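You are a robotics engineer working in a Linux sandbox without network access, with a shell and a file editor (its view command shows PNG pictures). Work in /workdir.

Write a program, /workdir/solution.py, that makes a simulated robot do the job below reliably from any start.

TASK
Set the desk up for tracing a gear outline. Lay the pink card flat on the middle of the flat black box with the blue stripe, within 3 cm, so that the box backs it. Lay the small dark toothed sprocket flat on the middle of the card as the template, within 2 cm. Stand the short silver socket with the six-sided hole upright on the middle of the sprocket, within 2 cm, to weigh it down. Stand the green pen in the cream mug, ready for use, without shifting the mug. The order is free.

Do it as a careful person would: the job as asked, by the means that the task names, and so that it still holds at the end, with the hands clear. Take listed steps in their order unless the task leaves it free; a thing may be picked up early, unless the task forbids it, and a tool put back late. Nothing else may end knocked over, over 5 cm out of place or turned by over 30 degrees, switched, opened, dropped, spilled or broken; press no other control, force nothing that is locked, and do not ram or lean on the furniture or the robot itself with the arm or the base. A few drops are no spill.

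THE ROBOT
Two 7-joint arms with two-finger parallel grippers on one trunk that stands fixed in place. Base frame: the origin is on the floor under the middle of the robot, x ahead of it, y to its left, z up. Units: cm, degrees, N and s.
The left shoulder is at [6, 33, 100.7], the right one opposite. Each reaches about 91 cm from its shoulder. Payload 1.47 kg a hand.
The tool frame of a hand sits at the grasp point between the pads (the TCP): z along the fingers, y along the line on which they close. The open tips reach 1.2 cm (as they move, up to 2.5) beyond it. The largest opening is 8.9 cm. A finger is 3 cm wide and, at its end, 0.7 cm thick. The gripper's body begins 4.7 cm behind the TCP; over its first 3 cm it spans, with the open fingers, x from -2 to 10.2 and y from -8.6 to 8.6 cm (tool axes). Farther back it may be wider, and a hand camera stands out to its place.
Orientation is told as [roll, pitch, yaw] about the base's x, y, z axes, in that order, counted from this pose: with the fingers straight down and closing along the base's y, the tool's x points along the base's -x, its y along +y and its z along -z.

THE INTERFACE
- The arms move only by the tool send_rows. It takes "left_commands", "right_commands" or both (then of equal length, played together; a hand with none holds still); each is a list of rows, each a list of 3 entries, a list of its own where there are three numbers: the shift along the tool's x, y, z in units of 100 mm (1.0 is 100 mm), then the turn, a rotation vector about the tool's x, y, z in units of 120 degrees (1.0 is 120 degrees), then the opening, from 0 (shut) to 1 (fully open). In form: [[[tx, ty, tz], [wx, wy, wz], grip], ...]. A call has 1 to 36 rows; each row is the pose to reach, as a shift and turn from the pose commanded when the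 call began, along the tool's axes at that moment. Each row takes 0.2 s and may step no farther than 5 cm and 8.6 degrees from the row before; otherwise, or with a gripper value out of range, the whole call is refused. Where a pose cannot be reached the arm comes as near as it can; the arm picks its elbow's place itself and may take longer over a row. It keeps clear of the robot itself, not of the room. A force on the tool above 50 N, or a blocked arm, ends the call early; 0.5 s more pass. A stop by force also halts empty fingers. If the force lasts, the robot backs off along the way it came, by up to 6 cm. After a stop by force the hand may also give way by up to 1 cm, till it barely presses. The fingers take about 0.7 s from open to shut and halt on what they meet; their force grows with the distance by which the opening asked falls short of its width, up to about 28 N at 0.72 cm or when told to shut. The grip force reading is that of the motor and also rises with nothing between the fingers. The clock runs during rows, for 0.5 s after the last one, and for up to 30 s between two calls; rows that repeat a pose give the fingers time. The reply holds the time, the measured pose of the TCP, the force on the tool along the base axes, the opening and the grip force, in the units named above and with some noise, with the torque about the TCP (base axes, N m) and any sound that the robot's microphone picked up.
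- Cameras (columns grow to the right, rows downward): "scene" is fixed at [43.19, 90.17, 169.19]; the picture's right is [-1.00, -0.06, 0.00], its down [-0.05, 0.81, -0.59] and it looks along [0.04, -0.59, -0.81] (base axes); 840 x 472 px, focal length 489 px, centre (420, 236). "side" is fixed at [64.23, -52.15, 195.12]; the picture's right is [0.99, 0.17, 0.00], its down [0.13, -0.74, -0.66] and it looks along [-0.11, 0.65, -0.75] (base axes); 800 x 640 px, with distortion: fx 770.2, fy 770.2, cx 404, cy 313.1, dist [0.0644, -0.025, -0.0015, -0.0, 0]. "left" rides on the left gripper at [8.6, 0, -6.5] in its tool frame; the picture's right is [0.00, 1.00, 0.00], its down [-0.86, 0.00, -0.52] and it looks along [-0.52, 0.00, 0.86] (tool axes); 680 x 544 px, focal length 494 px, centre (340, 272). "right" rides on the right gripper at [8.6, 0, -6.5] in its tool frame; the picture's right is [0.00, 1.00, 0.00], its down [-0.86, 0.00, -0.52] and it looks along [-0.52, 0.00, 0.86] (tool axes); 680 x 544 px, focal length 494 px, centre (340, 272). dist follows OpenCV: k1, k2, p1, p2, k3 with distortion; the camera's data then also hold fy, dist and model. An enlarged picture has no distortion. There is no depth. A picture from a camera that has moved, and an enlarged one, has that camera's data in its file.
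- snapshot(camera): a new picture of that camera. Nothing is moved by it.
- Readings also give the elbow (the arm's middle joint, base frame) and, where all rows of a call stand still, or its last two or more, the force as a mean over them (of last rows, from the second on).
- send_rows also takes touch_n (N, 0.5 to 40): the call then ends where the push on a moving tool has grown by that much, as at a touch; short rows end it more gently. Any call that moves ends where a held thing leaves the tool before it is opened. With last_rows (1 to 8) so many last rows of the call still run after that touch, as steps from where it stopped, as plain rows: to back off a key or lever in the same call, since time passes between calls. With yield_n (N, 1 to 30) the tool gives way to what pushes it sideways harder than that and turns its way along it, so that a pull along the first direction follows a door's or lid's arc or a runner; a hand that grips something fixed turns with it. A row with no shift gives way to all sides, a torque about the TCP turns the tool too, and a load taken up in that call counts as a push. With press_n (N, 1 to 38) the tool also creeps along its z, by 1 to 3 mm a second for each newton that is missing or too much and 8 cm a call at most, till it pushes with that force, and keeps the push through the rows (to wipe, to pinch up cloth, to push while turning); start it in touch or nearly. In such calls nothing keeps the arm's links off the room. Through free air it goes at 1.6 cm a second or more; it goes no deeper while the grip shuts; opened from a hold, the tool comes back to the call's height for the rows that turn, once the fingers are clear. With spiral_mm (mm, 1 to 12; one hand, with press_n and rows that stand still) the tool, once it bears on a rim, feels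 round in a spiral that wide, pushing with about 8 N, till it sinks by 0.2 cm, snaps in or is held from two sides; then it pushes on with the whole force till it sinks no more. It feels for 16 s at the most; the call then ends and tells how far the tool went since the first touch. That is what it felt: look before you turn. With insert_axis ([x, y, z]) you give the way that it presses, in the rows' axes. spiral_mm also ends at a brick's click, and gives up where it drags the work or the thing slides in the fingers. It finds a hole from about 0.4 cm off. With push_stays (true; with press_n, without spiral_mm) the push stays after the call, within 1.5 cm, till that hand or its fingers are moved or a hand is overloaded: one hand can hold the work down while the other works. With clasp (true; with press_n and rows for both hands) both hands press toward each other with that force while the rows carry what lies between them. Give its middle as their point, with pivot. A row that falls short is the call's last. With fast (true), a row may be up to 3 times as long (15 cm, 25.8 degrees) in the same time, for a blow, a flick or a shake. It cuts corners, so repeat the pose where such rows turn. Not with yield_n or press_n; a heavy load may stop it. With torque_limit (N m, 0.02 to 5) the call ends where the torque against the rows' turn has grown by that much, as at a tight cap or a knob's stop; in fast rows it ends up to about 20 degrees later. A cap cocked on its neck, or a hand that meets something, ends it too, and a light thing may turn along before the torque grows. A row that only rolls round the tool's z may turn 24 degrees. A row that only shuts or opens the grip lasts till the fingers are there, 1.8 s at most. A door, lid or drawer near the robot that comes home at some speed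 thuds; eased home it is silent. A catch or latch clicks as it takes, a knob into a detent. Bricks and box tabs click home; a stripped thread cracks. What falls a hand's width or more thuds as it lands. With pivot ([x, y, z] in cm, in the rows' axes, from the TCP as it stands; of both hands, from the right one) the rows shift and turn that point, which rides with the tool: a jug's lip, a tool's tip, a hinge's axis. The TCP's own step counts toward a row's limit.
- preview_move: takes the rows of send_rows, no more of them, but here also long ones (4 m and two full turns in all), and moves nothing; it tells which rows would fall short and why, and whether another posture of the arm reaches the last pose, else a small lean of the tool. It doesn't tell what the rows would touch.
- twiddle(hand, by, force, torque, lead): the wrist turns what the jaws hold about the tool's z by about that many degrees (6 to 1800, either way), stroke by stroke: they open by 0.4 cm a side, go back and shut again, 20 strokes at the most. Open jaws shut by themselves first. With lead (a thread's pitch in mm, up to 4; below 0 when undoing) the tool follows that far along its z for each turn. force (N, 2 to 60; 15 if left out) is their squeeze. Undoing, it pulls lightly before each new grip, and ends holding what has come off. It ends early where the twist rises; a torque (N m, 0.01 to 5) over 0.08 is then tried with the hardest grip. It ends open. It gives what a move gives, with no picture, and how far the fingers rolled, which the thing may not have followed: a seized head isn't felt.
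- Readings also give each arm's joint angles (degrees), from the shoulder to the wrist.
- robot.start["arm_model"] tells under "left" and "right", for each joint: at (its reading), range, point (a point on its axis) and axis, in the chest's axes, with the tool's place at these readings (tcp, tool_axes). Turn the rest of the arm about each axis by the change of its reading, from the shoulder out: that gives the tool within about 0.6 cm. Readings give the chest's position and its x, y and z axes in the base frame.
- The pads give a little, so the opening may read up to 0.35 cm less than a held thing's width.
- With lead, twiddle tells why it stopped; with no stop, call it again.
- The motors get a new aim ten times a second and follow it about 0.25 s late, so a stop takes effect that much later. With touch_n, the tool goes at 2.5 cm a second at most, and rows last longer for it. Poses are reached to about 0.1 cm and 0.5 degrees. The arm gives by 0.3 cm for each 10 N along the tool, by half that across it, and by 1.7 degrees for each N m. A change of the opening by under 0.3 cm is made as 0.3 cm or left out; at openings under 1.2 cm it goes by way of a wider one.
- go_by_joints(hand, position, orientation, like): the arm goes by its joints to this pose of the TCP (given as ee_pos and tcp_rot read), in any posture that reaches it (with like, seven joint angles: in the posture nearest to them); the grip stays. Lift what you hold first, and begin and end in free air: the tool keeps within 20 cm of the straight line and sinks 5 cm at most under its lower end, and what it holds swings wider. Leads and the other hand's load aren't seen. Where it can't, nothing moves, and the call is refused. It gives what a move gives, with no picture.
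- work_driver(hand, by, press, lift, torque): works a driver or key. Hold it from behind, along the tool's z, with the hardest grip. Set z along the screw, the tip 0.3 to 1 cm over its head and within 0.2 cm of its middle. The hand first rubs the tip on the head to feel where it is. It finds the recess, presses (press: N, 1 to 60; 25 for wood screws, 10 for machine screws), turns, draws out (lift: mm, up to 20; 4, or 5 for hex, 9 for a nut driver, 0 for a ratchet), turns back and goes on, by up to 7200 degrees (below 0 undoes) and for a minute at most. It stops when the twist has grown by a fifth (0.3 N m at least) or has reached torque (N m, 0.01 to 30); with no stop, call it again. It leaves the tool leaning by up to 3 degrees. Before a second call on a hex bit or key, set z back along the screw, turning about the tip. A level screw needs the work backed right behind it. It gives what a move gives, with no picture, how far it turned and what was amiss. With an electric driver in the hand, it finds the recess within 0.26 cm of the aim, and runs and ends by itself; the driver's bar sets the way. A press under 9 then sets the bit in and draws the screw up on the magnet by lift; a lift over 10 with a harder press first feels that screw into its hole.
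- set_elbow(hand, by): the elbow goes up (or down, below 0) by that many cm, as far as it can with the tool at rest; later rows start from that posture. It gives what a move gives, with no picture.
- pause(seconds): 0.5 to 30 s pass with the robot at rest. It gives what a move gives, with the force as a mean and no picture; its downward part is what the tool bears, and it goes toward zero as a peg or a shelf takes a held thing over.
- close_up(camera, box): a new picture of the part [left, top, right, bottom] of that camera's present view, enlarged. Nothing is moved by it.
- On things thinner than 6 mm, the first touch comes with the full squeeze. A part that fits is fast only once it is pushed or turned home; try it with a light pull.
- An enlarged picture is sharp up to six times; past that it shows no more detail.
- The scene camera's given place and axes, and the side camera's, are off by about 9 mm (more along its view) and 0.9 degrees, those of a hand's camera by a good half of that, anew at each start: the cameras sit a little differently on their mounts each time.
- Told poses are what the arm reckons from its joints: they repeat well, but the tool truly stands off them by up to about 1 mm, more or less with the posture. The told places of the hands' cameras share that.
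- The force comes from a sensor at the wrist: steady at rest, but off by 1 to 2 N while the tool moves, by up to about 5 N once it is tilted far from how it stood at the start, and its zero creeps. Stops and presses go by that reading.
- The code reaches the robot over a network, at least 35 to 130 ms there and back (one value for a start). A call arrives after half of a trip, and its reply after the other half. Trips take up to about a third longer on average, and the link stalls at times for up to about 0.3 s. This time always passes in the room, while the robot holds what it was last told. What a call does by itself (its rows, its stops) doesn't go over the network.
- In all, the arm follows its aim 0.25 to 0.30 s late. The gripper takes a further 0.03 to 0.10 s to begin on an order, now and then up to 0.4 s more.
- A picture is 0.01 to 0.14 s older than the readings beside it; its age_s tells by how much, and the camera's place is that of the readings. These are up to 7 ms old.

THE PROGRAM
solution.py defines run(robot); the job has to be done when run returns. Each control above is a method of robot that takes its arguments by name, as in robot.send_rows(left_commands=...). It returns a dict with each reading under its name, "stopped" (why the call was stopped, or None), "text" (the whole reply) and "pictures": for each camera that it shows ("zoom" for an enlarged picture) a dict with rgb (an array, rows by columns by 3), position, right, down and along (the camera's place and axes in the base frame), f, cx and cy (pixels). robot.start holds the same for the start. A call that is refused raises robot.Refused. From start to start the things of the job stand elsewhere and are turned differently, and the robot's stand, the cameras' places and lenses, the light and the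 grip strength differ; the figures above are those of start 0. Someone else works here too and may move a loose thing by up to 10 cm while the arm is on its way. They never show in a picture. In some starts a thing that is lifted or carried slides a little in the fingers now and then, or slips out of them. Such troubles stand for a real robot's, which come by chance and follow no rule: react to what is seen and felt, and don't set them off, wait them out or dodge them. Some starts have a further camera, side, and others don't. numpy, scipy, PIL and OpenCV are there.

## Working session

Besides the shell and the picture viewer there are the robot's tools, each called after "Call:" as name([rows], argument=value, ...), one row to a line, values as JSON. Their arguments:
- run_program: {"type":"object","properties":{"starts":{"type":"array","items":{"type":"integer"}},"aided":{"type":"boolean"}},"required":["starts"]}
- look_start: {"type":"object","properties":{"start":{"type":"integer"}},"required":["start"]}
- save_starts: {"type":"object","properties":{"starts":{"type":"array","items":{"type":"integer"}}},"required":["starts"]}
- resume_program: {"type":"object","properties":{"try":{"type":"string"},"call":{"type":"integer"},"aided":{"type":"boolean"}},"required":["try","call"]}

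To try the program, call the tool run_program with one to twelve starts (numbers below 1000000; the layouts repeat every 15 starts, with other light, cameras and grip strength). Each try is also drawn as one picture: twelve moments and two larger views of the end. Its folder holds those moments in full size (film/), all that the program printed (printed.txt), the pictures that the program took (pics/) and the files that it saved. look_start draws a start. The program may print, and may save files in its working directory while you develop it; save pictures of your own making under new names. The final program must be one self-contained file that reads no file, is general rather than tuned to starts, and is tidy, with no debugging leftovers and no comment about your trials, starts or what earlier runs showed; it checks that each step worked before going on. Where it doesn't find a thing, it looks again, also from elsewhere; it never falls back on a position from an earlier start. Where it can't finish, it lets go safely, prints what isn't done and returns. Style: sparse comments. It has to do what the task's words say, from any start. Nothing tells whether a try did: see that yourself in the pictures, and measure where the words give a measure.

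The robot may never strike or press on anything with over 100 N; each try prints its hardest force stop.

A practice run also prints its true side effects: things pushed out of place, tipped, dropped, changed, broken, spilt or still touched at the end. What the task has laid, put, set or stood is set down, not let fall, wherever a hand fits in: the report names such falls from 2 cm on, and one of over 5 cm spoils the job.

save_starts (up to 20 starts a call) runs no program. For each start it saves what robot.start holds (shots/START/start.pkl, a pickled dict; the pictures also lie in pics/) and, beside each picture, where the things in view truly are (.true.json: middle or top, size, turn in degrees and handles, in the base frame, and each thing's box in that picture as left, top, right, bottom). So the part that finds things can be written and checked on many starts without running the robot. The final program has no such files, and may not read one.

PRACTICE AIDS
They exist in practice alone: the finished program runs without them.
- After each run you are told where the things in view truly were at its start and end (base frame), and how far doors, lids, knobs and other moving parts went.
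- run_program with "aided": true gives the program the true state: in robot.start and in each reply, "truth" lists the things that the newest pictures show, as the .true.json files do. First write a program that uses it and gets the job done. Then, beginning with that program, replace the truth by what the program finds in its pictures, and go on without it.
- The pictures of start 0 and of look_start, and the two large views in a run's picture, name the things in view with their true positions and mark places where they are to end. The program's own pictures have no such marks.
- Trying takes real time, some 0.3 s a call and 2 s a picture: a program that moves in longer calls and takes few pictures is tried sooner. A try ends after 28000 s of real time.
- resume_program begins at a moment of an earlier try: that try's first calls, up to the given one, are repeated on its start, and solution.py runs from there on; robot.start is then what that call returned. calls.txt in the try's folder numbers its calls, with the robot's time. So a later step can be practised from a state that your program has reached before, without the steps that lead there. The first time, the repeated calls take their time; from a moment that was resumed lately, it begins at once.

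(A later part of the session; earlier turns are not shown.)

```bash
cd /workdir && sed -n 1,520p solution.py
```

```text
"""Set a desk up for tracing a gear: card on box, sprocket on card, socket on sprocket, pen in mug.

Lengths are in cm and angles in degrees, in the robot's base frame unless said otherwise.
"""
import itertools
from collections import Counter
from dataclasses import dataclass, replace
from functools import lru_cache

import cv2
import numpy as np
from scipy import ndimage, optimize
from scipy.spatial import cKDTree
from scipy.spatial.transform import Rotation

X, Y, Z = np.eye(3)
FINGERS_DOWN = np.diag([-1.0, 1.0, -1.0])
FULL_OPENING = 8.87
CAMERA_MOUNT = np.array([8.6, 0.0, -6.5])
CAMERA_SLANT = 31.0

# Length (along the thing's yaw), width and height. The yaw points at the pen's tip and a lying socket's mouth.
SIZES = {
    "box": (30.0, 14.0, 4.0),
    "card": (12.7, 7.6, 0.2),
    "sprocket": (7.3, 7.3, 0.6),
    "socket": (4.2, 4.2, 3.6),
    "upturned socket": (4.2, 4.2, 3.6),
    "lying socket": (3.6, 4.2, 4.2),
    "pen": (14.2, 1.0, 1.0),
    "mug": (7.8, 7.8, 9.5),
}
ROUND = ("sprocket", "socket", "upturned socket", "mug")
STACK = ("box", "card", "sprocket", "socket")
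BELOW = dict(zip(STACK[1:], STACK))


class Setback(Exception):
    """A step did not work; it may be tried again."""


# ---------------------------------------------------------------- geometry

def turn(axis, degrees):
    return Rotation.from_rotvec(np.radians(degrees) * np.asarray(axis, float)).as_matrix()


def aim(heading, lean=0.0, roll=0.0):
    """Tool axes: fingers down, leaning towards the heading, the camera on the far side from it."""
    return turn(Z, heading) @ turn(Y, -lean) @ FINGERS_DOWN @ turn(Z, roll)


def along(degrees):
    angle = np.radians(degrees)
    return np.stack([np.cos(angle), np.sin(angle), np.zeros_like(angle)], -1)


def bearing(vector):
    return float(np.degrees(np.arctan2(vector[1], vector[0])))


def wrap(degrees, period=360.0):
    return (degrees + period / 2) % period - period / 2


def norm(vectors):
    return np.linalg.norm(vectors, axis=-1)


def apart(a, b):
    return float(norm(a[:2] - b[:2]))


def angle_between(axes, other):
    return float(np.degrees(Rotation.from_matrix(axes.T @ other).magnitude()))


def backed(pose, distance):
    return pose[0] - pose[1][:, 2] * distance, pose[1]


def raised(pose, height):
    return pose[0] + Z * height, pose[1]


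def between(start, end, stride, swing):
    """Poses from just after start up to end, at most stride cm and swing degrees apart."""
    (p, axes), (q, end_axes) = start, end
    spin = Rotation.from_matrix(axes.T @ end_axes).as_rotvec(degrees=True)
    count = max(1, int(np.ceil(max(norm(q - p) / stride, norm(spin) / swing))))
    return [(p + (q - p) * t, axes @ turn(spin, t)) for t in np.arange(1, count + 1) / count]


def box_distance(offsets, half):
    beyond = np.abs(offsets) - half
    return norm(np.maximum(beyond, 0)) + np.minimum(beyond.max(-1), 0)


@dataclass
class Thing:
    kind: str
    foot: np.ndarray
    yaw: float = 0.0
    score: float = 1.0
    in_view: float = 1.0

    @property
    def name(self):
        return self.kind.split()[-1]

    @property
    def size(self):
        return np.array(SIZES[self.kind])

    @property
    def top(self):
        return self.foot + Z * self.size[2]

    @property
    def middle(self):
        return self.foot + Z * self.size[2] / 2

    def place(self, local):
        return self.foot + np.asarray(local, float) @ turn(Z, self.yaw).T

    def local(self, points):
        return (points - self.foot) @ turn(Z, self.yaw)

    def outline(self, grow=0.0, count=32):
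        half = self.size[:2] / 2 + grow
        ring = along(np.arange(count) * 360.0 / count)
        if self.kind not in ROUND:
            ring /= np.abs(ring).max(1, keepdims=True)
        return self.place(ring * [*half, 0.0])

    def covers(self, points, grow=0.0):
        level = points * [1, 1, 0] + Z * self.middle[2]
        return self.distance(level) <= grow if grow >= 0 else \
            box_distance(self.local(points)[..., :2], self.size[:2] / 2) <= grow

    def distance(self, points):
        offsets, half = self.local(points) - Z * self.size[2] / 2, self.size / 2
        if self.kind not in ROUND:
            return box_distance(offsets, half)
        return box_distance(np.stack([norm(offsets[..., :2]), offsets[..., 2]], -1), half[1:])

    def spheres(self):
        """Rows of x, y, z and radius that roughly fill the thing."""
        length, _, height = self.size
        if self.name == "socket":
            return np.array([[*self.middle, 2.3]])
        if self.name == "pen":
            points = self.place(np.outer(np.linspace(-0.47, 0.47, 7), X * length))
        else:
            points = self.outline(-height / 2, 16)
        return np.column_stack([points + Z * height / 2, np.full(len(points), height / 2)])


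# ---------------------------------------------------------------- the robot's shape and kinematics

def tip_reach(opening):
    return float(np.interp(opening, [0, 1.8, 3.6, 5.3, 7.1, 8.9], [2.55, 2.58, 2.5, 2.3, 1.9, 1.27]))


def finger_spheres(opening):
    reach, pad = tip_reach(opening), opening / 2
    return np.array([[x, side * (pad + out), reach - back, radius]
                     for side in (1, -1) for x in (-1.05, 0, 1.05)
                     for out, back, radius in ((0.35, 0.45, 0.45), (0.7, 1.9, 0.65))])


def hand_spheres(opening):
    reach, pad = tip_reach(opening), opening / 2
    elbow_y, elbow_z = (np.interp(opening, [0, 2.7, 8.9], v) for v in ([4.4, 5.5, 7.7], [-4.4, -4.8, -6.8]))
    paired = [[0, pad + 0.9, reach - 3.9, 1.3], [0, (pad + elbow_y) / 2 + 0.4, (reach + elbow_z) / 2 - 2.2, 1.0],
              [0, elbow_y, elbow_z, 1.0], [0, 2.6, -7.0, 3.0], [0, 1.8, -12.0, 3.8]]
    single = [[-4.2, 0, -9.4, 2.0], [-4.2, 0, -11.2, 2.0], [9.5, 0, -8.2, 2.2], [6.0, 0, -11.0, 1.3],
              [0, 0, -17.0, 4.6], [0, 0, -21.5, 4.3], [0, 0, -26.0, 4.3]]
    return np.vstack([paired, np.array(paired) * [1, -1, 1, 1], single])


def carried(spheres, tcp, axes):
    """Spheres given in the tool frame, placed for each of several tool poses."""
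    centres = tcp[:, None] + np.einsum("nij,sj->nsi", axes, spheres[:, :3])
    return np.concatenate([centres, np.broadcast_to(spheres[:, 3:], (*centres.shape[:2], 1))], -1)


def held_spheres(thing, pose):
    spheres = thing.spheres()
    return np.column_stack([(spheres[:, :3] - pose[0]) @ pose[1], spheres[:, 3]])


def sphere_gap(a, b):
    return (norm(a[..., :, None, :3] - b[..., None, :, :3]) - a[..., :, None, 3] - b[..., None, :, 3]).min((-1, -2))


def trunk_distance(points):
    """Distance to the plate that carries the arms and to the mast on it."""
    plate = box_distance(points - [2.0, 0.0, 37.0], np.array([15.5, 47.0, 37.0]))
    return np.minimum(plate, norm(points[..., :2] - [-10.0, 0.0]) - 3.0)


class Chain:
    def __init__(self, start, side):
        model = start["arm_model"][side]
        origin, chest = np.array(start["chest position"]), np.array(start["chest axes"])
        self.zero = np.array(model["at"])
        self.points = origin + np.array(model["point"]) @ chest
        self.axes = np.array(model["axis"]) @ chest
        self.axes /= norm(self.axes)[:, None]
        self.tcp = origin + np.array(model["tcp"]) @ chest
        self.tool = Rotation.from_matrix((np.array(model["tool_axes"]) @ chest).T).as_matrix()
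        self.low, self.high = np.array(model["range"]).T + [[4.0], [-4.0]]
        # Neither stretched straight nor folded on itself.
        self.low[3], self.high[3], self.high[5] = 34.0, 166.0, 150.0
        self.shoulder = self.points[0]
        self.column = self._upright((0, 9.5), (-8, 7.0), (-15, 6.0), (-22, 6.5))
        # The robot holds the other arm further off than the column's shape requires.
        self.berth = self._upright((9, 13.5), (0, 14.0), (-8, 12.5), (-15, 8.0), (-22, 6.5))

    def _upright(self, *rings):
        return np.array([[*self.shoulder + Z * height, radius] for height, radius in rings])

    def forward(self, joints):
        joints = np.atleast_2d(joints)
        spin, shift = np.tile(np.eye(3), (len(joints), 1, 1)), np.zeros((len(joints), 3))
        points, axes = np.empty((2, len(joints), 7, 3))
        for i, angle in enumerate(np.radians(joints - self.zero).T[:, :, None, None]):
            points[:, i], axes[:, i] = spin @ self.points[i] + shift, spin @ self.axes[i]
            cross = np.cross(np.eye(3), self.axes[i])
            spin = spin @ (np.eye(3) + np.sin(angle) * cross + (1 - np.cos(angle)) * (cross @ cross))
            shift = points[:, i] - spin @ self.points[i]
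        return spin @ self.tcp + shift, spin @ self.tool, points, axes

    def solve(self, joints, tcp, tool, rounds=8):
        """Least-motion postures near the given ones that reach the poses, and which of them do."""
        joints, miss = np.array(joints, float), np.zeros(len(joints))
        live = np.arange(len(joints))
        for _ in range(rounds):
            at, facing, points, axes = self.forward(joints[live])
            twist = Rotation.from_matrix(tool[live] @ facing.transpose(0, 2, 1)).as_rotvec()
            error = np.hstack([tcp[live] - at, 20 * twist])
            miss[live] = norm(error)
            slopes = np.concatenate([np.cross(axes, at[:, None] - points), 20 * axes], -1)
            stiff = slopes.transpose(0, 2, 1) @ slopes + np.eye(6) * (0.5 + miss[live, None, None])
            step = np.degrees(slopes @ np.linalg.solve(stiff, error[..., None]))[..., 0]
            joints[live] += step * np.minimum(1, 25 / (np.abs(step).max(1, keepdims=True) + 1e-9))
            joints[:, 1::2] = np.clip(joints[:, 1::2], self.low[1::2], self.high[1::2])
            live = live[miss[live] > 0.03]
            if not len(live):
                break
        return joints, miss < 0.06

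    def seeds(self, tcp, tool):
        """Elbow-up postures from which to search for each pose: (poses, seeds, 7)."""
        wrist = tcp - 24 * tool[:, :, 2] - self.shoulder
        swing = np.degrees(np.arctan2(wrist[:, 1], wrist[:, 0])) * self.axes[0, 2]
        far = norm(wrist[:, :2])
        seeds = []
        for swivel, roll in itertools.product((-35, 0, 35), (-80, 0, 80)):
            seed = np.zeros((len(tcp), 7))
            seed[:, 0] = swing - swivel * self.axes[0, 2]
            seed[:, 1] = np.interp(far, [15, 70], [-15, 60]) + abs(swivel) / 2
            seed[:, 2:6] = swivel, 0, roll, 70
            seed[:, 3] = np.interp(far, [15, 70], [140, 55])
            facing, axes = self.forward(seed)[1::2]
            twist = Rotation.from_matrix(tool @ facing.transpose(0, 2, 1)).as_quat()
            seed[:, 6] = wrap(2 * np.degrees(np.arctan2((twist[:, :3] * axes[:, 6]).sum(1), twist[:, 3])))
            seeds.append(seed)
        return np.stack(seeds, 1)

    def links(self, points, axes, tcp, tool):
        """Spheres on the upper arm (4), forearm (4) and wrist (4)."""
        shoulder, upper, elbow, wrist = (points[:, i] for i in (0, 2, 3, 4))
        back = axes[:, 4] * np.sign(((elbow - wrist) * axes[:, 4]).sum(1, keepdims=True))
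        centres = [shoulder + (upper - shoulder) * t for t in (0.35, 0.65, 0.95)] + [elbow]
        centres += [wrist + back * d for d in (31, 23, 16, 9)]
        centres += [wrist + axes[:, 5] * 4, wrist - axes[:, 5] * 4, wrist, (wrist + tcp - 24.7 * tool[:, :, 2]) / 2]
        radii = np.array([8.0, 6.5, 6.0, 9.0, 7.0, 5.5, 5.5, 6.5, 4.3, 4.3, 4.5, 4.5])
        centres = np.stack(centres, 1)
        return np.concatenate([centres, np.broadcast_to(radii[:, None], (*centres.shape[:2], 1))], -1)


class Room:
    """What the arms must keep off. Until it is surveyed, all the space over a desk counts as taken."""

    def __init__(self):
        self.level, self.front, self.back, self.ends = 104.0, 22.0, 80.0, (-75.0, 68.0)
        self.heights = self.clutter = None
        self.things = {}
        self.pen_in_mug = False

    def distance(self, points, skip=()):
        x, y, z = np.moveaxis(points, -1, 0)
        gaps = [self.back - x, y - self.ends[0], self.ends[1] - y]
        # Cupboards and shelves hang on the wall above the desk.
        for depth, height in ((13.0, 121.0), (28.0, 147.0)):
            gaps.append(self._corner(self.back - depth - x, height - z))
        if "desk" not in skip:
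            gaps.append(self._corner(self.front - x, z - self.level))
        if self.clutter is None:
            gaps.append(self._corner(52.0 - x, z - 116.0))
        else:
            gaps.append(self.clutter.query(points, distance_upper_bound=16.0)[0] - 0.5)
        for name, thing in self.things.items():
            if name not in skip:
                gaps.append(thing.distance(points))
        if "mug" in self.things and "mug" not in skip:
            mug = self.things["mug"]
            gaps.append(norm(points - mug.place([5.2, 0, 5.5])) - 3.0)
            if self.pen_in_mug:
                gaps.append(norm(points - mug.top) - 7.5)
        return np.min(gaps, 0)

    @staticmethod
    def _corner(a, b):
        return np.hypot(np.maximum(a, 0), np.maximum(b, 0)) + np.minimum(np.maximum(a, b), 0)

    def gap(self, spheres, skip=()):
        return (self.distance(spheres[..., :3], skip) - spheres[..., 3]).min(-1)


# ---------------------------------------------------------------- moving

JOINT_WEIGHTS = np.array([1.0, 1.0, 0.8, 0.8, 0.6, 0.6, 0.3])
WAYS_OUT = np.array([[0, 0, 4], [0, 0, 9], [0, 0, 18], [6, 0, 11], [14, 0, 14], [22, 0, 20]], float)


@dataclass
class Approach:
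    """Tool poses from free air to where the work is done."""
    poses: list
    opening: float
    touches: tuple = ()
    load: np.ndarray = None
    cost: float = 0.0
    joints: np.ndarray = None


def span(posture, other):
    return norm((posture - other) * JOINT_WEIGHTS)


def line(start, end, step):
    return np.linspace(start, end, 2 + int(span(start, end) / step))


def connect(ends, targets, advance):
    """Grow a tree of paths from each end until they meet; returns the joined path, or None."""
    trees = [[[end]] for end in ends]
    for count, target in enumerate(targets):
        grown = [None, None]
        for side in (count % 2, 1 - count % 2):
            nearest = trees[side][span(np.array([path[-1] for path in trees[side]]), target).argmin()]
            target = advance(nearest[-1], target)
            grown[side] = nearest + [target]
            if span(target, nearest[-1]) > 1:
                trees[side].append(grown[side])
        if span(grown[0][-1], grown[1][-1]) < 0.01:
            return grown[0] + grown[1][::-1]
    return None


def straightened(path, passable):
    steps = [posture for a, b in zip(path, path[1:]) for posture in line(a, b, 12.0)[:-1]] + [path[-1]]
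    kept = [0]
    while kept[-1] < len(steps) - 1:
        here = kept[-1]
        further = range(len(steps) - 1, here + 1, -1)
        kept.append(next((far for far in further if passable(steps[here], steps[far])), here + 1))
    return [steps[index] for index in kept]


class Arm:
    def __init__(self, robot, side, readings, room):
        self.robot, self.side, self.readings, self.room = robot, side, readings, room
        self.chain = Chain(robot.start, side)
        self.sign = 1 if side == "left" else -1
        self.other = None
        self.grip = min(1.0, self.opening / FULL_OPENING)
        self.commanded = self.pose
        self.held = self.load = None
        self.held_width = 0.0
        self.shunned = []
        self.random = np.random.default_rng(0)

    @property
    def pose(self):
        facing = Rotation.from_euler("xyz", self.readings[f"{self.side}_tcp_rot"], degrees=True)
        return np.array(self.readings[f"{self.side}_ee_pos"]), facing.as_matrix() @ FINGERS_DOWN

    @property
    def joints(self):
        return np.array(self.readings[f"{self.side}_joint angles"])

    @property
    def opening(self):
        return self.readings[f"{self.side}_opening"]

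    @property
    def resting(self):
        return np.array([30.0 * self.sign * self.chain.axes[0, 2], -40, 0, 100, 0, 105, 0])

    @property
    def parked(self):
        return np.abs(self.joints - self.resting).max() < 8

    def spheres(self, joints=None):
        tcp, tool, points, axes = self.chain.forward(self.joints if joints is None else joints)
        hand = np.vstack([hand_spheres(FULL_OPENING), finger_spheres(self.opening)])
        return np.vstack([self.chain.berth, self.chain.links(points, axes, tcp, tool)[0], carried(hand, tcp, tool)[0]])

    def hand_gap(self, tcp, tool, opening, touches=(), load=None):
        tips = finger_spheres(opening) if load is None else np.vstack([finger_spheres(opening), load])
        return np.minimum(self.room.gap(carried(hand_spheres(opening), tcp, tool), touches[:1]),
                          self.room.gap(carried(tips, tcp, tool), touches) + 0.5)

    def gap(self, joints, opening, touches=(), load=None, other=None, allowance=0.0):
        """Clearance of whole postures from the room and, with an allowance added, from the robot itself."""
        tcp, tool, points, axes = self.chain.forward(joints)
        links = self.chain.links(points, axes, tcp, tool)
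        hand = carried(np.vstack([hand_spheres(opening), [0, 0, 0, opening / 2 + 2]]), tcp, tool)
        whole = np.concatenate([links, hand], 1)
        own = np.min([(trunk_distance(whole[..., :3]) - whole[..., 3]).min(1),
                      sphere_gap(whole[:, 5:], self.chain.column),
                      sphere_gap(hand, links[:, :6]) + 1.0,
                      sphere_gap(whole, self.other.spheres(other)) - 1.0], 0)
        return np.min([self.hand_gap(tcp, tool, opening, touches, load), self.room.gap(links), own + allowance], 0)

    def travel_gap(self, joints):
        return self.gap(joints, self.opening, load=self.load, allowance=2.0)

    def rank(self, approaches, near=None):
        """The approaches that this arm can follow, each with its best posture, cheapest first."""
        near = self.joints if near is None else near
        usable = []
        for one in approaches:
            tcp, tool = (np.array(part) for part in zip(*one.poses))
            reachable = norm(tcp - 24.7 * tool[:, :, 2] - self.chain.shoulder).max() < 72.5
            if reachable and self.hand_gap(tcp, tool, one.opening, one.touches, one.load).min() > 0.4:
                usable.append(one)
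        if not usable:
            return []
        tcp, tool = (np.array([[pose[i] for pose in one.poses] for one in usable]) for i in (0, 1))
        seeds = self.chain.seeds(tcp[:, -1], tool[:, -1])
        seeds = np.concatenate([seeds, np.tile(near, (len(usable), 1, 1))], 1)
        owner = np.repeat(np.arange(len(usable)), seeds.shape[1])
        joints, good = self.chain.solve(seeds.reshape(-1, 7), tcp[owner, -1], tool[owner, -1], 30)
        joints, track = wrap(joints), []
        for k in reversed(range(tcp.shape[1])):
            moved, reached = self.chain.solve(joints, tcp[owner, k], tool[owner, k], 10)
            good &= reached & (np.abs(moved - joints).max(1) < 50)
            joints = moved
            track.append(joints)
        track = np.stack(track, 1)
        margin = np.minimum(track - self.chain.low, self.chain.high - track).min(1)
        good &= margin.min(1) > 0.5
        ranked = []
        for index in np.unique(owner[good]):
            one, rows = usable[index], np.flatnonzero(good & (owner == index))
            gap = self.gap(track[rows].reshape(-1, 7), one.opening, one.touches, one.load, self.other.resting)
            gap = gap.reshape(len(rows), -1).min(1)
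            elbow = self.chain.forward(joints[rows])[2][:, 3, 2] - self.chain.shoulder[2]
            cost = (one.cost + 12 * np.exp(-gap / 1.3) + 4 * np.exp(-margin[rows] / 8).sum(1)
                    + np.maximum(0, 16 - elbow) / 6 + span(joints[rows], near) / 60)
            cost += np.abs(np.diff(track[rows], axis=1) * JOINT_WEIGHTS).max(2).sum(1) / 60
            for failed in self.shunned:
                cost += 8 * (span(joints[rows], failed) < 30)
            cost[gap < 0.4] = np.inf
            if np.isfinite(cost.min()):
                ranked.append(replace(one, cost=float(cost.min()), joints=joints[rows[cost.argmin()]]))
        return sorted(ranked, key=lambda one: one.cost)

    def route(self, goal):
        """Postures up to the goal, joined by clear straight lines in joint space."""
        ends = np.array([self.joints, goal])
        end_gaps = self.travel_gap(ends)
        end_tcps, end_tools = self.chain.forward(ends)[:2]

        def clear(joints):
            needed = np.minimum(3.0, (end_gaps - 0.4 + span(joints[:, None], ends) / 12).min(1))
            fine = self.travel_gap(joints) >= needed
            if self.load is not None:
                fine &= self.chain.forward(joints)[0][:, 0] > min(self.room.front + 4, end_tcps[:, 0].min() - 0.5)
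            return fine

        def passable(a, b):
            steps = line(a, b, 1.5)
            return clear(steps[::-6]).all() and clear(steps).all()

        def advance(a, b):
            steps = line(a, b, 1.5)
            for first in range(1, len(steps), 16):
                blocked = np.flatnonzero(~clear(steps[first:first + 16]))
                if len(blocked):
                    return steps[int(0.8 * (first + blocked[0] - 1))]
            return b

        if passable(*ends):
            return [goal]
        which, count = np.tile([0, 1], len(WAYS_OUT)), 2400
        lifted = self.chain.solve(ends[which], end_tcps[which] + np.repeat(WAYS_OUT, 2, 0), end_tools[which], 20)[0]
        a, b = (self.random.choice(lifted[which == end], count) for end in (0, 1))
        spread = np.minimum(15 + np.arange(count) / 12, 110)[:, None] * self.random.random((count, 1))
        scattered = self.random.normal(a + (b - a) * self.random.random((count, 1)), spread)
        path = connect(ends, np.clip(np.vstack([lifted, scattered]), self.chain.low, self.chain.high), advance)
        if not path:
            raise Setback(f"no clear way for the {self.side} arm")
        return straightened(straightened(path[::-1], passable)[::-1], passable)[1:]

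    def travel(self, goal):
        tcp, tool = (part[0] for part in self.chain.forward(goal)[:2])
        for _ in range(6):
            if np.abs(goal - self.joints).max() < 0.5 or all(self._hop(waypoint) for waypoint in self.route(goal)):
                return
            if norm(self.pose[0] - tcp) < 0.7 and angle_between(self.pose[1], tool) < 2.0:
                return
        raise Setback(f"the {self.side} arm did not arrive")

    def park(self):
```

Call:
run_program(starts=[1005,1006,1007,1008,1009,1010,1011,1012,1013,1014,1015,1016])

```text
start 1005: the program ran to its end; ended at 285 s after 179 calls; force stops 0; side effects: none; picture: runs/042_start1005/film.png
truly, at the start (base frame, cm): index card middle [44.9, 35.1, 82.1], turned -86.0 degrees; drive belt box middle [67.9, 38.4, 84.0], turned 1.0 degrees; thirteen-tooth sprocket middle [66.8, 3.9, 82.3], turned -155.0 degrees; socket middle [83.3, 29.1, 83.8], turned 174.0 degrees; pen middle [39.1, -1.5, 82.5], turned 55.0 degrees; mug middle [41.1, 62.9, 86.7], turned -86.0 degrees
truly, at the end (base frame, cm): index card middle [67.2, 38.1, 86.1], turned -86.0 degrees; drive belt box middle [67.9, 38.4, 84.0], turned 1.0 degrees; thirteen-tooth sprocket middle [66.9, 37.5, 86.5], turned -93.0 degrees; socket middle [66.8, 37.7, 88.6], turned -81.0 degrees; pen middle [39.6, 66.6, 89.4], turned -67.0 degrees; mug middle [41.1, 62.9, 86.7], turned -86.0 degrees
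truly, parts that move: key cabinet door turns from 0 (shut) to 105 (open) degrees: 0 at the start, 0 to 0 on the way, 0 at the end; heater thermostat turns from 0 (shut) to 120 (open) degrees: 0 at the start, 0 to 0 on the way, 0 at the end; desk chest top drawer slides from 0 (shut) to 416 (open) mm: 0 at the start, 0 to 0 on the way, 0 at the end; desk chest second drawer slides from 0 (shut) to 416 (open) mm: 0 at the start, 0 to 0 on the way, 0 at the end; heater fan turns from 0 (shut) to 360 (open) degrees: 0 at the start, 0 to 0 on the way, 0 at the end
The desk is set up.

start 1006: the program ran to its end; ended at 406 s after 236 calls; force stops 0; side effects: none; picture: runs/042_start1006/film.png
truly, at the start (base frame, cm): index card middle [30.6, 0.2, 82.1], turned -86.0 degrees; drive belt box middle [56.3, -16.7, 84.0], turned -176.0 degrees; thirteen-tooth sprocket middle [36.9, -27.3, 82.3], turned 124.0 degrees; socket middle [77.8, 3.6, 83.8], turned 89.0 degrees; pen middle [33.2, -17.1, 82.5], turned 26.0 degrees; mug middle [34.6, 32.6, 86.7], turned -152.0 degrees
truly, at the end (base frame, cm): index card middle [55.7, -16.4, 86.1], turned -101.0 degrees; drive belt box middle [56.3, -16.7, 84.0], turned -176.0 degrees; thirteen-tooth sprocket middle [55.0, -16.2, 86.5], turned 116.0 degrees; socket middle [55.1, -16.2, 88.6], turned 89.0 degrees; pen middle [36.5, 34.2, 88.5], turned -97.0 degrees; mug middle [34.6, 32.6, 86.7], turned -152.0 degrees
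truly, parts that move: key cabinet door turns from 0 (shut) to 105 (open) degrees: 0 at the start, 0 to 0 on the way, 0 at the end; radio volume knob turns from 0 (shut) to 270 (open) degrees: 0 at the start, 0 to 0 on the way, 0 at the end; radio tuning knob turns from 0 (shut) to 270 (open) degrees: 0 at the start, 0 to 0 on the way, 0 at the end
Setback: the fingers did not close on the pen
The desk is set up.

start 1007: the program ran to its end; ended at 356 s after 225 calls; force stops 0; side effects: none; picture: runs/042_start1007/film.png
truly, at the start (base frame, cm): index card middle [38.1, 2.9, 82.1], turned -86.0 degrees; drive belt box middle [75.2, 1.4, 84.0], turned -18.0 degrees; thirteen-tooth sprocket middle [66.8, -22.9, 82.3], turned -48.0 degrees; socket middle [79.3, 31.7, 83.8], turned 18.0 degrees; pen middle [47.7, -0.2, 82.5], turned -81.0 degrees; mug middle [50.0, 28.5, 86.7], turned 58.0 degrees
truly, at the end (base frame, cm): index card middle [74.5, 1.7, 86.1], turned -106.0 degrees; drive belt box middle [75.2, 1.4, 84.0], turned -18.0 degrees; thirteen-tooth sprocket middle [74.1, 1.7, 86.5], turned -43.0 degrees; socket middle [74.1, 1.5, 88.6], turned -26.0 degrees; pen middle [49.2, 29.3, 89.4], turned -90.0 degrees; mug middle [50.0, 28.5, 86.7], turned 58.0 degrees
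truly, parts that move: radio volume knob turns from 0 (shut) to 270 (open) degrees: 0 at the start, 0 to 0 on the way, 0 at the end; key cabinet door turns from 0 (shut) to 105 (open) degrees: 0 at the start, 0 to 0 on the way, 0 at the end; desk chest top drawer slides from 0 (shut) to 416 (open) mm: 0 at the start, 0 to 0 on the way, 0 at the end; radio tuning knob turns from 0 (shut) to 270 (open) degrees: 0 at the start, 0 to 0 on the way, 0 at the end; gasket chest top drawer slides from 0 (shut) to 384 (open) mm: 0 at the start, 0 to 0 on the way, 0 at the end
Setback: the card is not under the fingers
Setback: the socket slipped
Setback: the socket slipped
The desk is set up.

start 1008: the program ran to its end; ended at 384 s after 241 calls; force stops 0; side effects: none; picture: runs/042_start1008/film.png
truly, at the start (base frame, cm): index card middle [39.5, -17.6, 82.1], turned -86.0 degrees; drive belt box middle [60.7, -3.9, 84.0], turned -17.0 degrees; thirteen-tooth sprocket middle [61.6, -28.9, 82.3], turned 37.0 degrees; socket middle [80.4, 4.6, 83.8], turned -49.0 degrees; pen middle [33.9, -2.1, 82.5], turned -125.0 degrees; mug middle [57.9, 35.6, 86.7], turned -173.0 degrees
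truly, at the end (base frame, cm): index card middle [60.7, -3.4, 86.1], turned -110.0 degrees; drive belt box middle [60.7, -3.9, 84.0], turned -17.0 degrees; thirteen-tooth sprocket middle [60.0, -3.6, 86.5], turned 22.0 degrees; socket middle [60.3, -3.9, 88.6], turned -118.0 degrees; pen middle [59.9, 36.5, 88.5], turned -107.0 degrees; mug middle [57.9, 35.6, 86.7], turned -173.0 degrees
truly, parts that move: key cabinet door turns from 0 (shut) to 105 (open) degrees: 0 at the start, 0 to 0 on the way, 0 at the end; radio volume knob turns from 0 (shut) to 270 (open) degrees: 0 at the start, 0 to 0 on the way, 0 at the end; radio tuning knob turns from 0 (shut) to 270 (open) degrees: 0 at the start, 0 to 0 on the way, 0 at the end
Setback: the pen slipped
The desk is set up.

start 1009: the program ran to its end; ended at 381 s after 231 calls; force stops 0; side effects: none; picture: runs/042_start1009/film.png
truly, at the start (base frame, cm): index card middle [66.4, 37.5, 82.1], turned -86.0 degrees; drive belt box middle [62.9, -7.9, 84.0], turned -159.0 degrees; thirteen-tooth sprocket middle [41.9, -15.8, 82.3], turned -56.0 degrees; socket middle [66.7, 23.3, 83.8], turned 70.0 degrees; pen middle [43.1, 9.7, 82.5], turned 52.0 degrees; mug middle [36.7, 42.4, 86.7], turned -134.0 degrees
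truly, at the end (base frame, cm): index card middle [62.5, -8.2, 86.1], turned -69.0 degrees; drive belt box middle [62.9, -7.9, 84.0], turned -159.0 degrees; thirteen-tooth sprocket middle [62.0, -8.7, 86.5], turned -21.0 degrees; socket middle [61.9, -8.6, 88.6], turned -22.0 degrees; pen middle [38.4, 41.5, 89.4], turned 106.0 degrees; mug middle [36.7, 42.4, 86.7], turned -134.0 degrees
truly, parts that move: radio volume knob turns from 0 (shut) to 270 (open) degrees: 0 at the start, 0 to 0 on the way, 0 at the end; radio tuning knob turns from 0 (shut) to 270 (open) degrees: 0 at the start, 0 to 0 on the way, 0 at the end; key cabinet door turns from 0 (shut) to 105 (open) degrees: 0 at the start, 0 to 0 on the way, 0 at the end; gasket chest top drawer slides from 0 (shut) to 384 (open) mm: 0 at the start, 0 to 0 on the way, 0 at the end
Setback: the socket slipped
The desk is set up.

start 1010: the program ran to its end; ended at 327 s after 205 calls; force stops 0; side effects: none; picture: runs/042_start1010/film.png
truly, at the start (base frame, cm): index card middle [55.2, 21.5, 82.1], turned -86.0 degrees; drive belt box middle [49.6, 4.4, 84.0], turned 83.0 degrees; thirteen-tooth sprocket middle [47.8, -34.0, 82.3], turned 86.0 degrees; socket middle [57.4, 33.4, 83.8], turned 121.0 degrees; pen middle [46.9, -13.1, 82.5], turned -132.0 degrees; mug middle [54.9, 45.9, 86.7], turned 167.0 degrees
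truly, at the end (base frame, cm): index card middle [49.1, 4.2, 86.1], turned -5.0 degrees; drive belt box middle [49.6, 4.4, 84.0], turned 83.0 degrees; thirteen-tooth sprocket middle [48.7, 3.8, 86.5], turned 165.0 degrees; socket middle [48.8, 4.0, 88.6], turned 28.0 degrees; pen middle [55.7, 47.4, 89.4], turned -68.0 degrees; mug middle [54.9, 45.9, 86.7], turned 167.0 degrees
truly, parts that move: key cabinet door turns from 0 (shut) to 105 (open) degrees: 0 at the start, 0 to 0 on the way, 0 at the end; radio volume knob turns from 0 (shut) to 270 (open) degrees: 0 at the start, 0 to 0 on the way, 0 at the end; radio tuning knob turns from 0 (shut) to 270 (open) degrees: 0 at the start, 0 to 0 on the way, 0 at the end
Setback: the socket slipped
The desk is set up.

start 1011: the program ran to its end; ended at 383 s after 246 calls; force stops 0; side effects: none; picture: runs/042_start1011/film.png
truly, at the start (base frame, cm): index card middle [29.5, 8.1, 82.1], turned -86.0 degrees; drive belt box middle [64.0, 7.1, 84.0], turned -100.0 degrees; thirteen-tooth sprocket middle [44.4, -37.9, 82.3], turned -117.0 degrees; socket middle [64.6, 42.2, 83.8], turned 127.0 degrees; pen middle [45.1, 7.4, 82.5], turned 94.0 degrees; mug middle [51.8, 43.3, 86.7], turned -149.0 degrees
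truly, at the end (base frame, cm): index card middle [64.4, 6.6, 86.1], turned -15.0 degrees; drive belt box middle [64.0, 7.1, 84.0], turned -100.0 degrees; thirteen-tooth sprocket middle [63.4, 6.2, 86.5], turned -48.0 degrees; socket middle [63.5, 6.3, 88.6], turned 43.0 degrees; pen middle [52.5, 46.1, 89.3], turned -72.0 degrees; mug middle [51.8, 43.3, 86.7], turned -149.0 degrees
truly, parts that move: radio volume knob turns from 0 (shut) to 270 (open) degrees: 0 at the start, 0 to 0 on the way, 0 at the end; key cabinet door turns from 0 (shut) to 105 (open) degrees: 0 at the start, 0 to 0 on the way, 0 at the end; heater fan turns from 0 (shut) to 360 (open) degrees: 0 at the start, 0 to 0 on the way, 0 at the end; radio tuning knob turns from 0 (shut) to 270 (open) degrees: 0 at the start, 0 to 0 on the way, 0 at the end
Setback: the socket slipped
The desk is set up.

start 1012: the program ran to its end; ended at 321 s after 204 calls; force stops 0; side effects: none; picture: runs/042_start1012/film.png
truly, at the start (base frame, cm): index card middle [47.6, -12.8, 82.1], turned -86.0 degrees; drive belt box middle [70.1, -9.6, 84.0], turned -114.0 degrees; thirteen-tooth sprocket middle [45.4, -36.0, 82.3], turned 95.0 degrees; socket middle [58.6, 7.4, 83.8], turned -112.0 degrees; pen middle [56.4, -33.5, 82.5], turned 92.0 degrees; mug middle [44.4, 33.2, 86.7], turned -35.0 degrees
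truly, at the end (base frame, cm): index card middle [69.9, -9.9, 86.1], turned -22.0 degrees; drive belt box middle [70.1, -9.6, 84.0], turned -114.0 degrees; thirteen-tooth sprocket middle [69.6, -10.4, 86.5], turned 137.0 degrees; socket middle [69.5, -10.6, 88.6], turned -153.0 degrees; pen middle [42.3, 36.3, 89.5], turned -75.0 degrees; mug middle [44.4, 33.2, 86.7], turned -35.0 degrees
truly, parts that move: key cabinet door turns from 0 (shut) to 105 (open) degrees: 0 at the start, 0 to 0 on the way, 0 at the end; radio volume knob turns from 0 (shut) to 270 (open) degrees: 0 at the start, 0 to 0 on the way, 0 at the end; radio tuning knob turns from 0 (shut) to 270 (open) degrees: 0 at the start, 0 to 0 on the way, 0 at the end; gasket chest second drawer slides from 0 (shut) to 384 (open) mm: 0 at the start, 0 to 0 on the way, 0 at the end; gasket chest third drawer slides from 0 (shut) to 384 (open) mm: 0 at the start, 0 to 0 on the way, 0 at the end; gasket chest top drawer slides from 0 (shut) to 384 (open) mm: 0 at the start, 0 to 0 on the way, 0 at the end
The desk is set up.

start 1013: the program ran to its end; ended at 331 s after 214 calls; force stops 0; side effects: none; picture: runs/042_start1013/film.png
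truly, at the start (base frame, cm): index card middle [41.8, 28.6, 82.1], turned -86.0 degrees; drive belt box middle [77.4, 18.6, 84.0], turned -91.0 degrees; thirteen-tooth sprocket middle [49.9, -13.9, 82.3], turned -51.0 degrees; socket middle [78.5, 50.7, 83.8], turned -91.0 degrees; pen middle [49.7, -1.7, 82.5], turned 16.0 degrees; mug middle [59.7, 51.2, 86.7], turned -49.0 degrees; ring binder middle [75.0, 65.0, 97.9], turned -90.0 degrees
truly, at the end (base frame, cm): index card middle [77.5, 19.3, 86.1], turned 180.0 degrees; drive belt box middle [77.4, 18.6, 84.0], turned -91.0 degrees; thirteen-tooth sprocket middle [76.8, 18.9, 86.5], turned -13.0 degrees; socket middle [76.8, 19.0, 88.6], turned -121.0 degrees; pen middle [60.5, 51.7, 89.4], turned 157.0 degrees; mug middle [59.7, 51.2, 86.7], turned -49.0 degrees
truly, parts that move: key cabinet door turns from 0 (shut) to 105 (open) degrees: 0 at the start, 0 to 0 on the way, 0 at the end; radio volume knob turns from 0 (shut) to 270 (open) degrees: 0 at the start, 0 to 0 on the way, 0 at the end
Setback: the fingers did not close on the pen
The desk is set up.

start 1014: the program ran to its end; ended at 354 s after 196 calls; force stops 0; side effects: none; picture: runs/042_start1014/film.png
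truly, at the start (base frame, cm): index card middle [33.9, 32.2, 82.1], turned -86.0 degrees; drive belt box middle [69.1, 2.2, 84.0], turned 60.0 degrees; thirteen-tooth sprocket middle [82.6, -18.5, 82.3], turned -48.0 degrees; socket middle [76.2, 36.3, 83.8], turned -26.0 degrees; pen middle [42.6, -3.4, 82.5], turned 50.0 degrees; mug middle [59.2, 33.1, 86.7], turned -97.0 degrees
truly, at the end (base frame, cm): index card middle [68.6, 1.6, 86.1], turned -30.0 degrees; drive belt box middle [69.1, 2.2, 84.0], turned 60.0 degrees; thirteen-tooth sprocket middle [67.9, 1.1, 86.5], turned -23.0 degrees; socket middle [68.0, 1.2, 88.6], turned -67.0 degrees; pen middle [60.7, 36.8, 89.5], turned -125.0 degrees; mug middle [59.2, 33.1, 86.7], turned -97.0 degrees
truly, parts that move: key cabinet door turns from 0 (shut) to 105 (open) degrees: 0 at the start, 0 to 0 on the way, 0 at the end; heater fan turns from 0 (shut) to 360 (open) degrees: 0 at the start, 0 to 0 on the way, 0 at the end; radio volume knob turns from 0 (shut) to 270 (open) degrees: 0 at the start, 0 to 0 on the way, 0 at the end; radio tuning knob turns from 0 (shut) to 270 (open) degrees: 0 at the start, 0 to 0 on the way, 0 at the end
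The desk is set up.

start 1015: the program ran to its end; ended at 396 s after 246 calls; force stops 0; side effects: none; picture: runs/042_start1015/film.png
truly, at the start (base frame, cm): index card middle [33.8, 27.7, 82.1], turned -86.0 degrees; drive belt box middle [71.1, 14.9, 84.0], turned -132.0 degrees; thirteen-tooth sprocket middle [80.0, -14.9, 82.3], turned -32.0 degrees; socket middle [73.0, 46.1, 83.8], turned 112.0 degrees; pen middle [43.5, 15.8, 82.5], turned -113.0 degrees; mug middle [37.6, 47.5, 86.7], turned -4.0 degrees; ring binder middle [70.0, 65.0, 97.9], turned -90.0 degrees
truly, at the end (base frame, cm): index card middle [70.6, 14.6, 86.1], turned -37.0 degrees; drive belt box middle [71.1, 14.9, 84.0], turned -132.0 degrees; thirteen-tooth sprocket middle [70.4, 13.9, 86.5], turned 28.0 degrees; socket middle [70.4, 14.1, 88.6], turned 50.0 degrees; pen middle [34.4, 49.4, 89.4], turned -55.0 degrees; mug middle [37.6, 47.5, 86.7], turned -4.0 degrees
truly, parts that move: radio volume knob turns from 0 (shut) to 270 (open) degrees: 0 at the start, 0 to 0 on the way, 0 at the end; radio tuning knob turns from 0 (shut) to 270 (open) degrees: 0 at the start, 0 to 0 on the way, 0 at the end; key cabinet door turns from 0 (shut) to 105 (open) degrees: 0 at the start, 0 to 0 on the way, 0 at the end
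Setback: the socket slipped
Setback: the socket slipped
Setback: the socket slipped
The desk is set up.

start 1016: the program ran to its end; ended at 313 s after 182 calls; force stops 0; side effects: none; picture: runs/042_start1016/film.png
truly, at the start (base frame, cm): index card middle [37.3, -8.5, 82.1], turned -86.0 degrees; drive belt box middle [74.7, -9.5, 84.0], turned -31.0 degrees; thirteen-tooth sprocket middle [58.4, -40.0, 82.3], turned 119.0 degrees; socket middle [71.0, 35.6, 83.8], turned -81.0 degrees; pen middle [45.1, -24.7, 82.5], turned 65.0 degrees; mug middle [45.0, 37.6, 86.7], turned -29.0 degrees
truly, at the end (base frame, cm): index card middle [74.6, -9.2, 86.1], turned -119.0 degrees; drive belt box middle [74.7, -9.5, 84.0], turned -31.0 degrees; thirteen-tooth sprocket middle [74.2, -9.6, 86.5], turned 160.0 degrees; socket middle [74.4, -9.3, 88.6], turned -157.0 degrees; pen middle [44.3, 40.5, 89.4], turned -114.0 degrees; mug middle [45.0, 37.6, 86.7], turned -29.0 degrees
truly, parts that move: radio volume knob turns from 0 (shut) to 270 (open) degrees: 0 at the start, 0 to 0 on the way, 0 at the end; key cabinet door turns from 0 (shut) to 105 (open) degrees: 0 at the start, 0 to 0 on the way, 0 at the end; radio tuning knob turns from 0 (shut) to 270 (open) degrees: 0 at the start, 0 to 0 on the way, 0 at the end
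Setback: the sprocket's shift was stopped: stopped in row 19 (right hand): the held thing left the tool; the commanded pose is now the measured one
The desk is set up.
```

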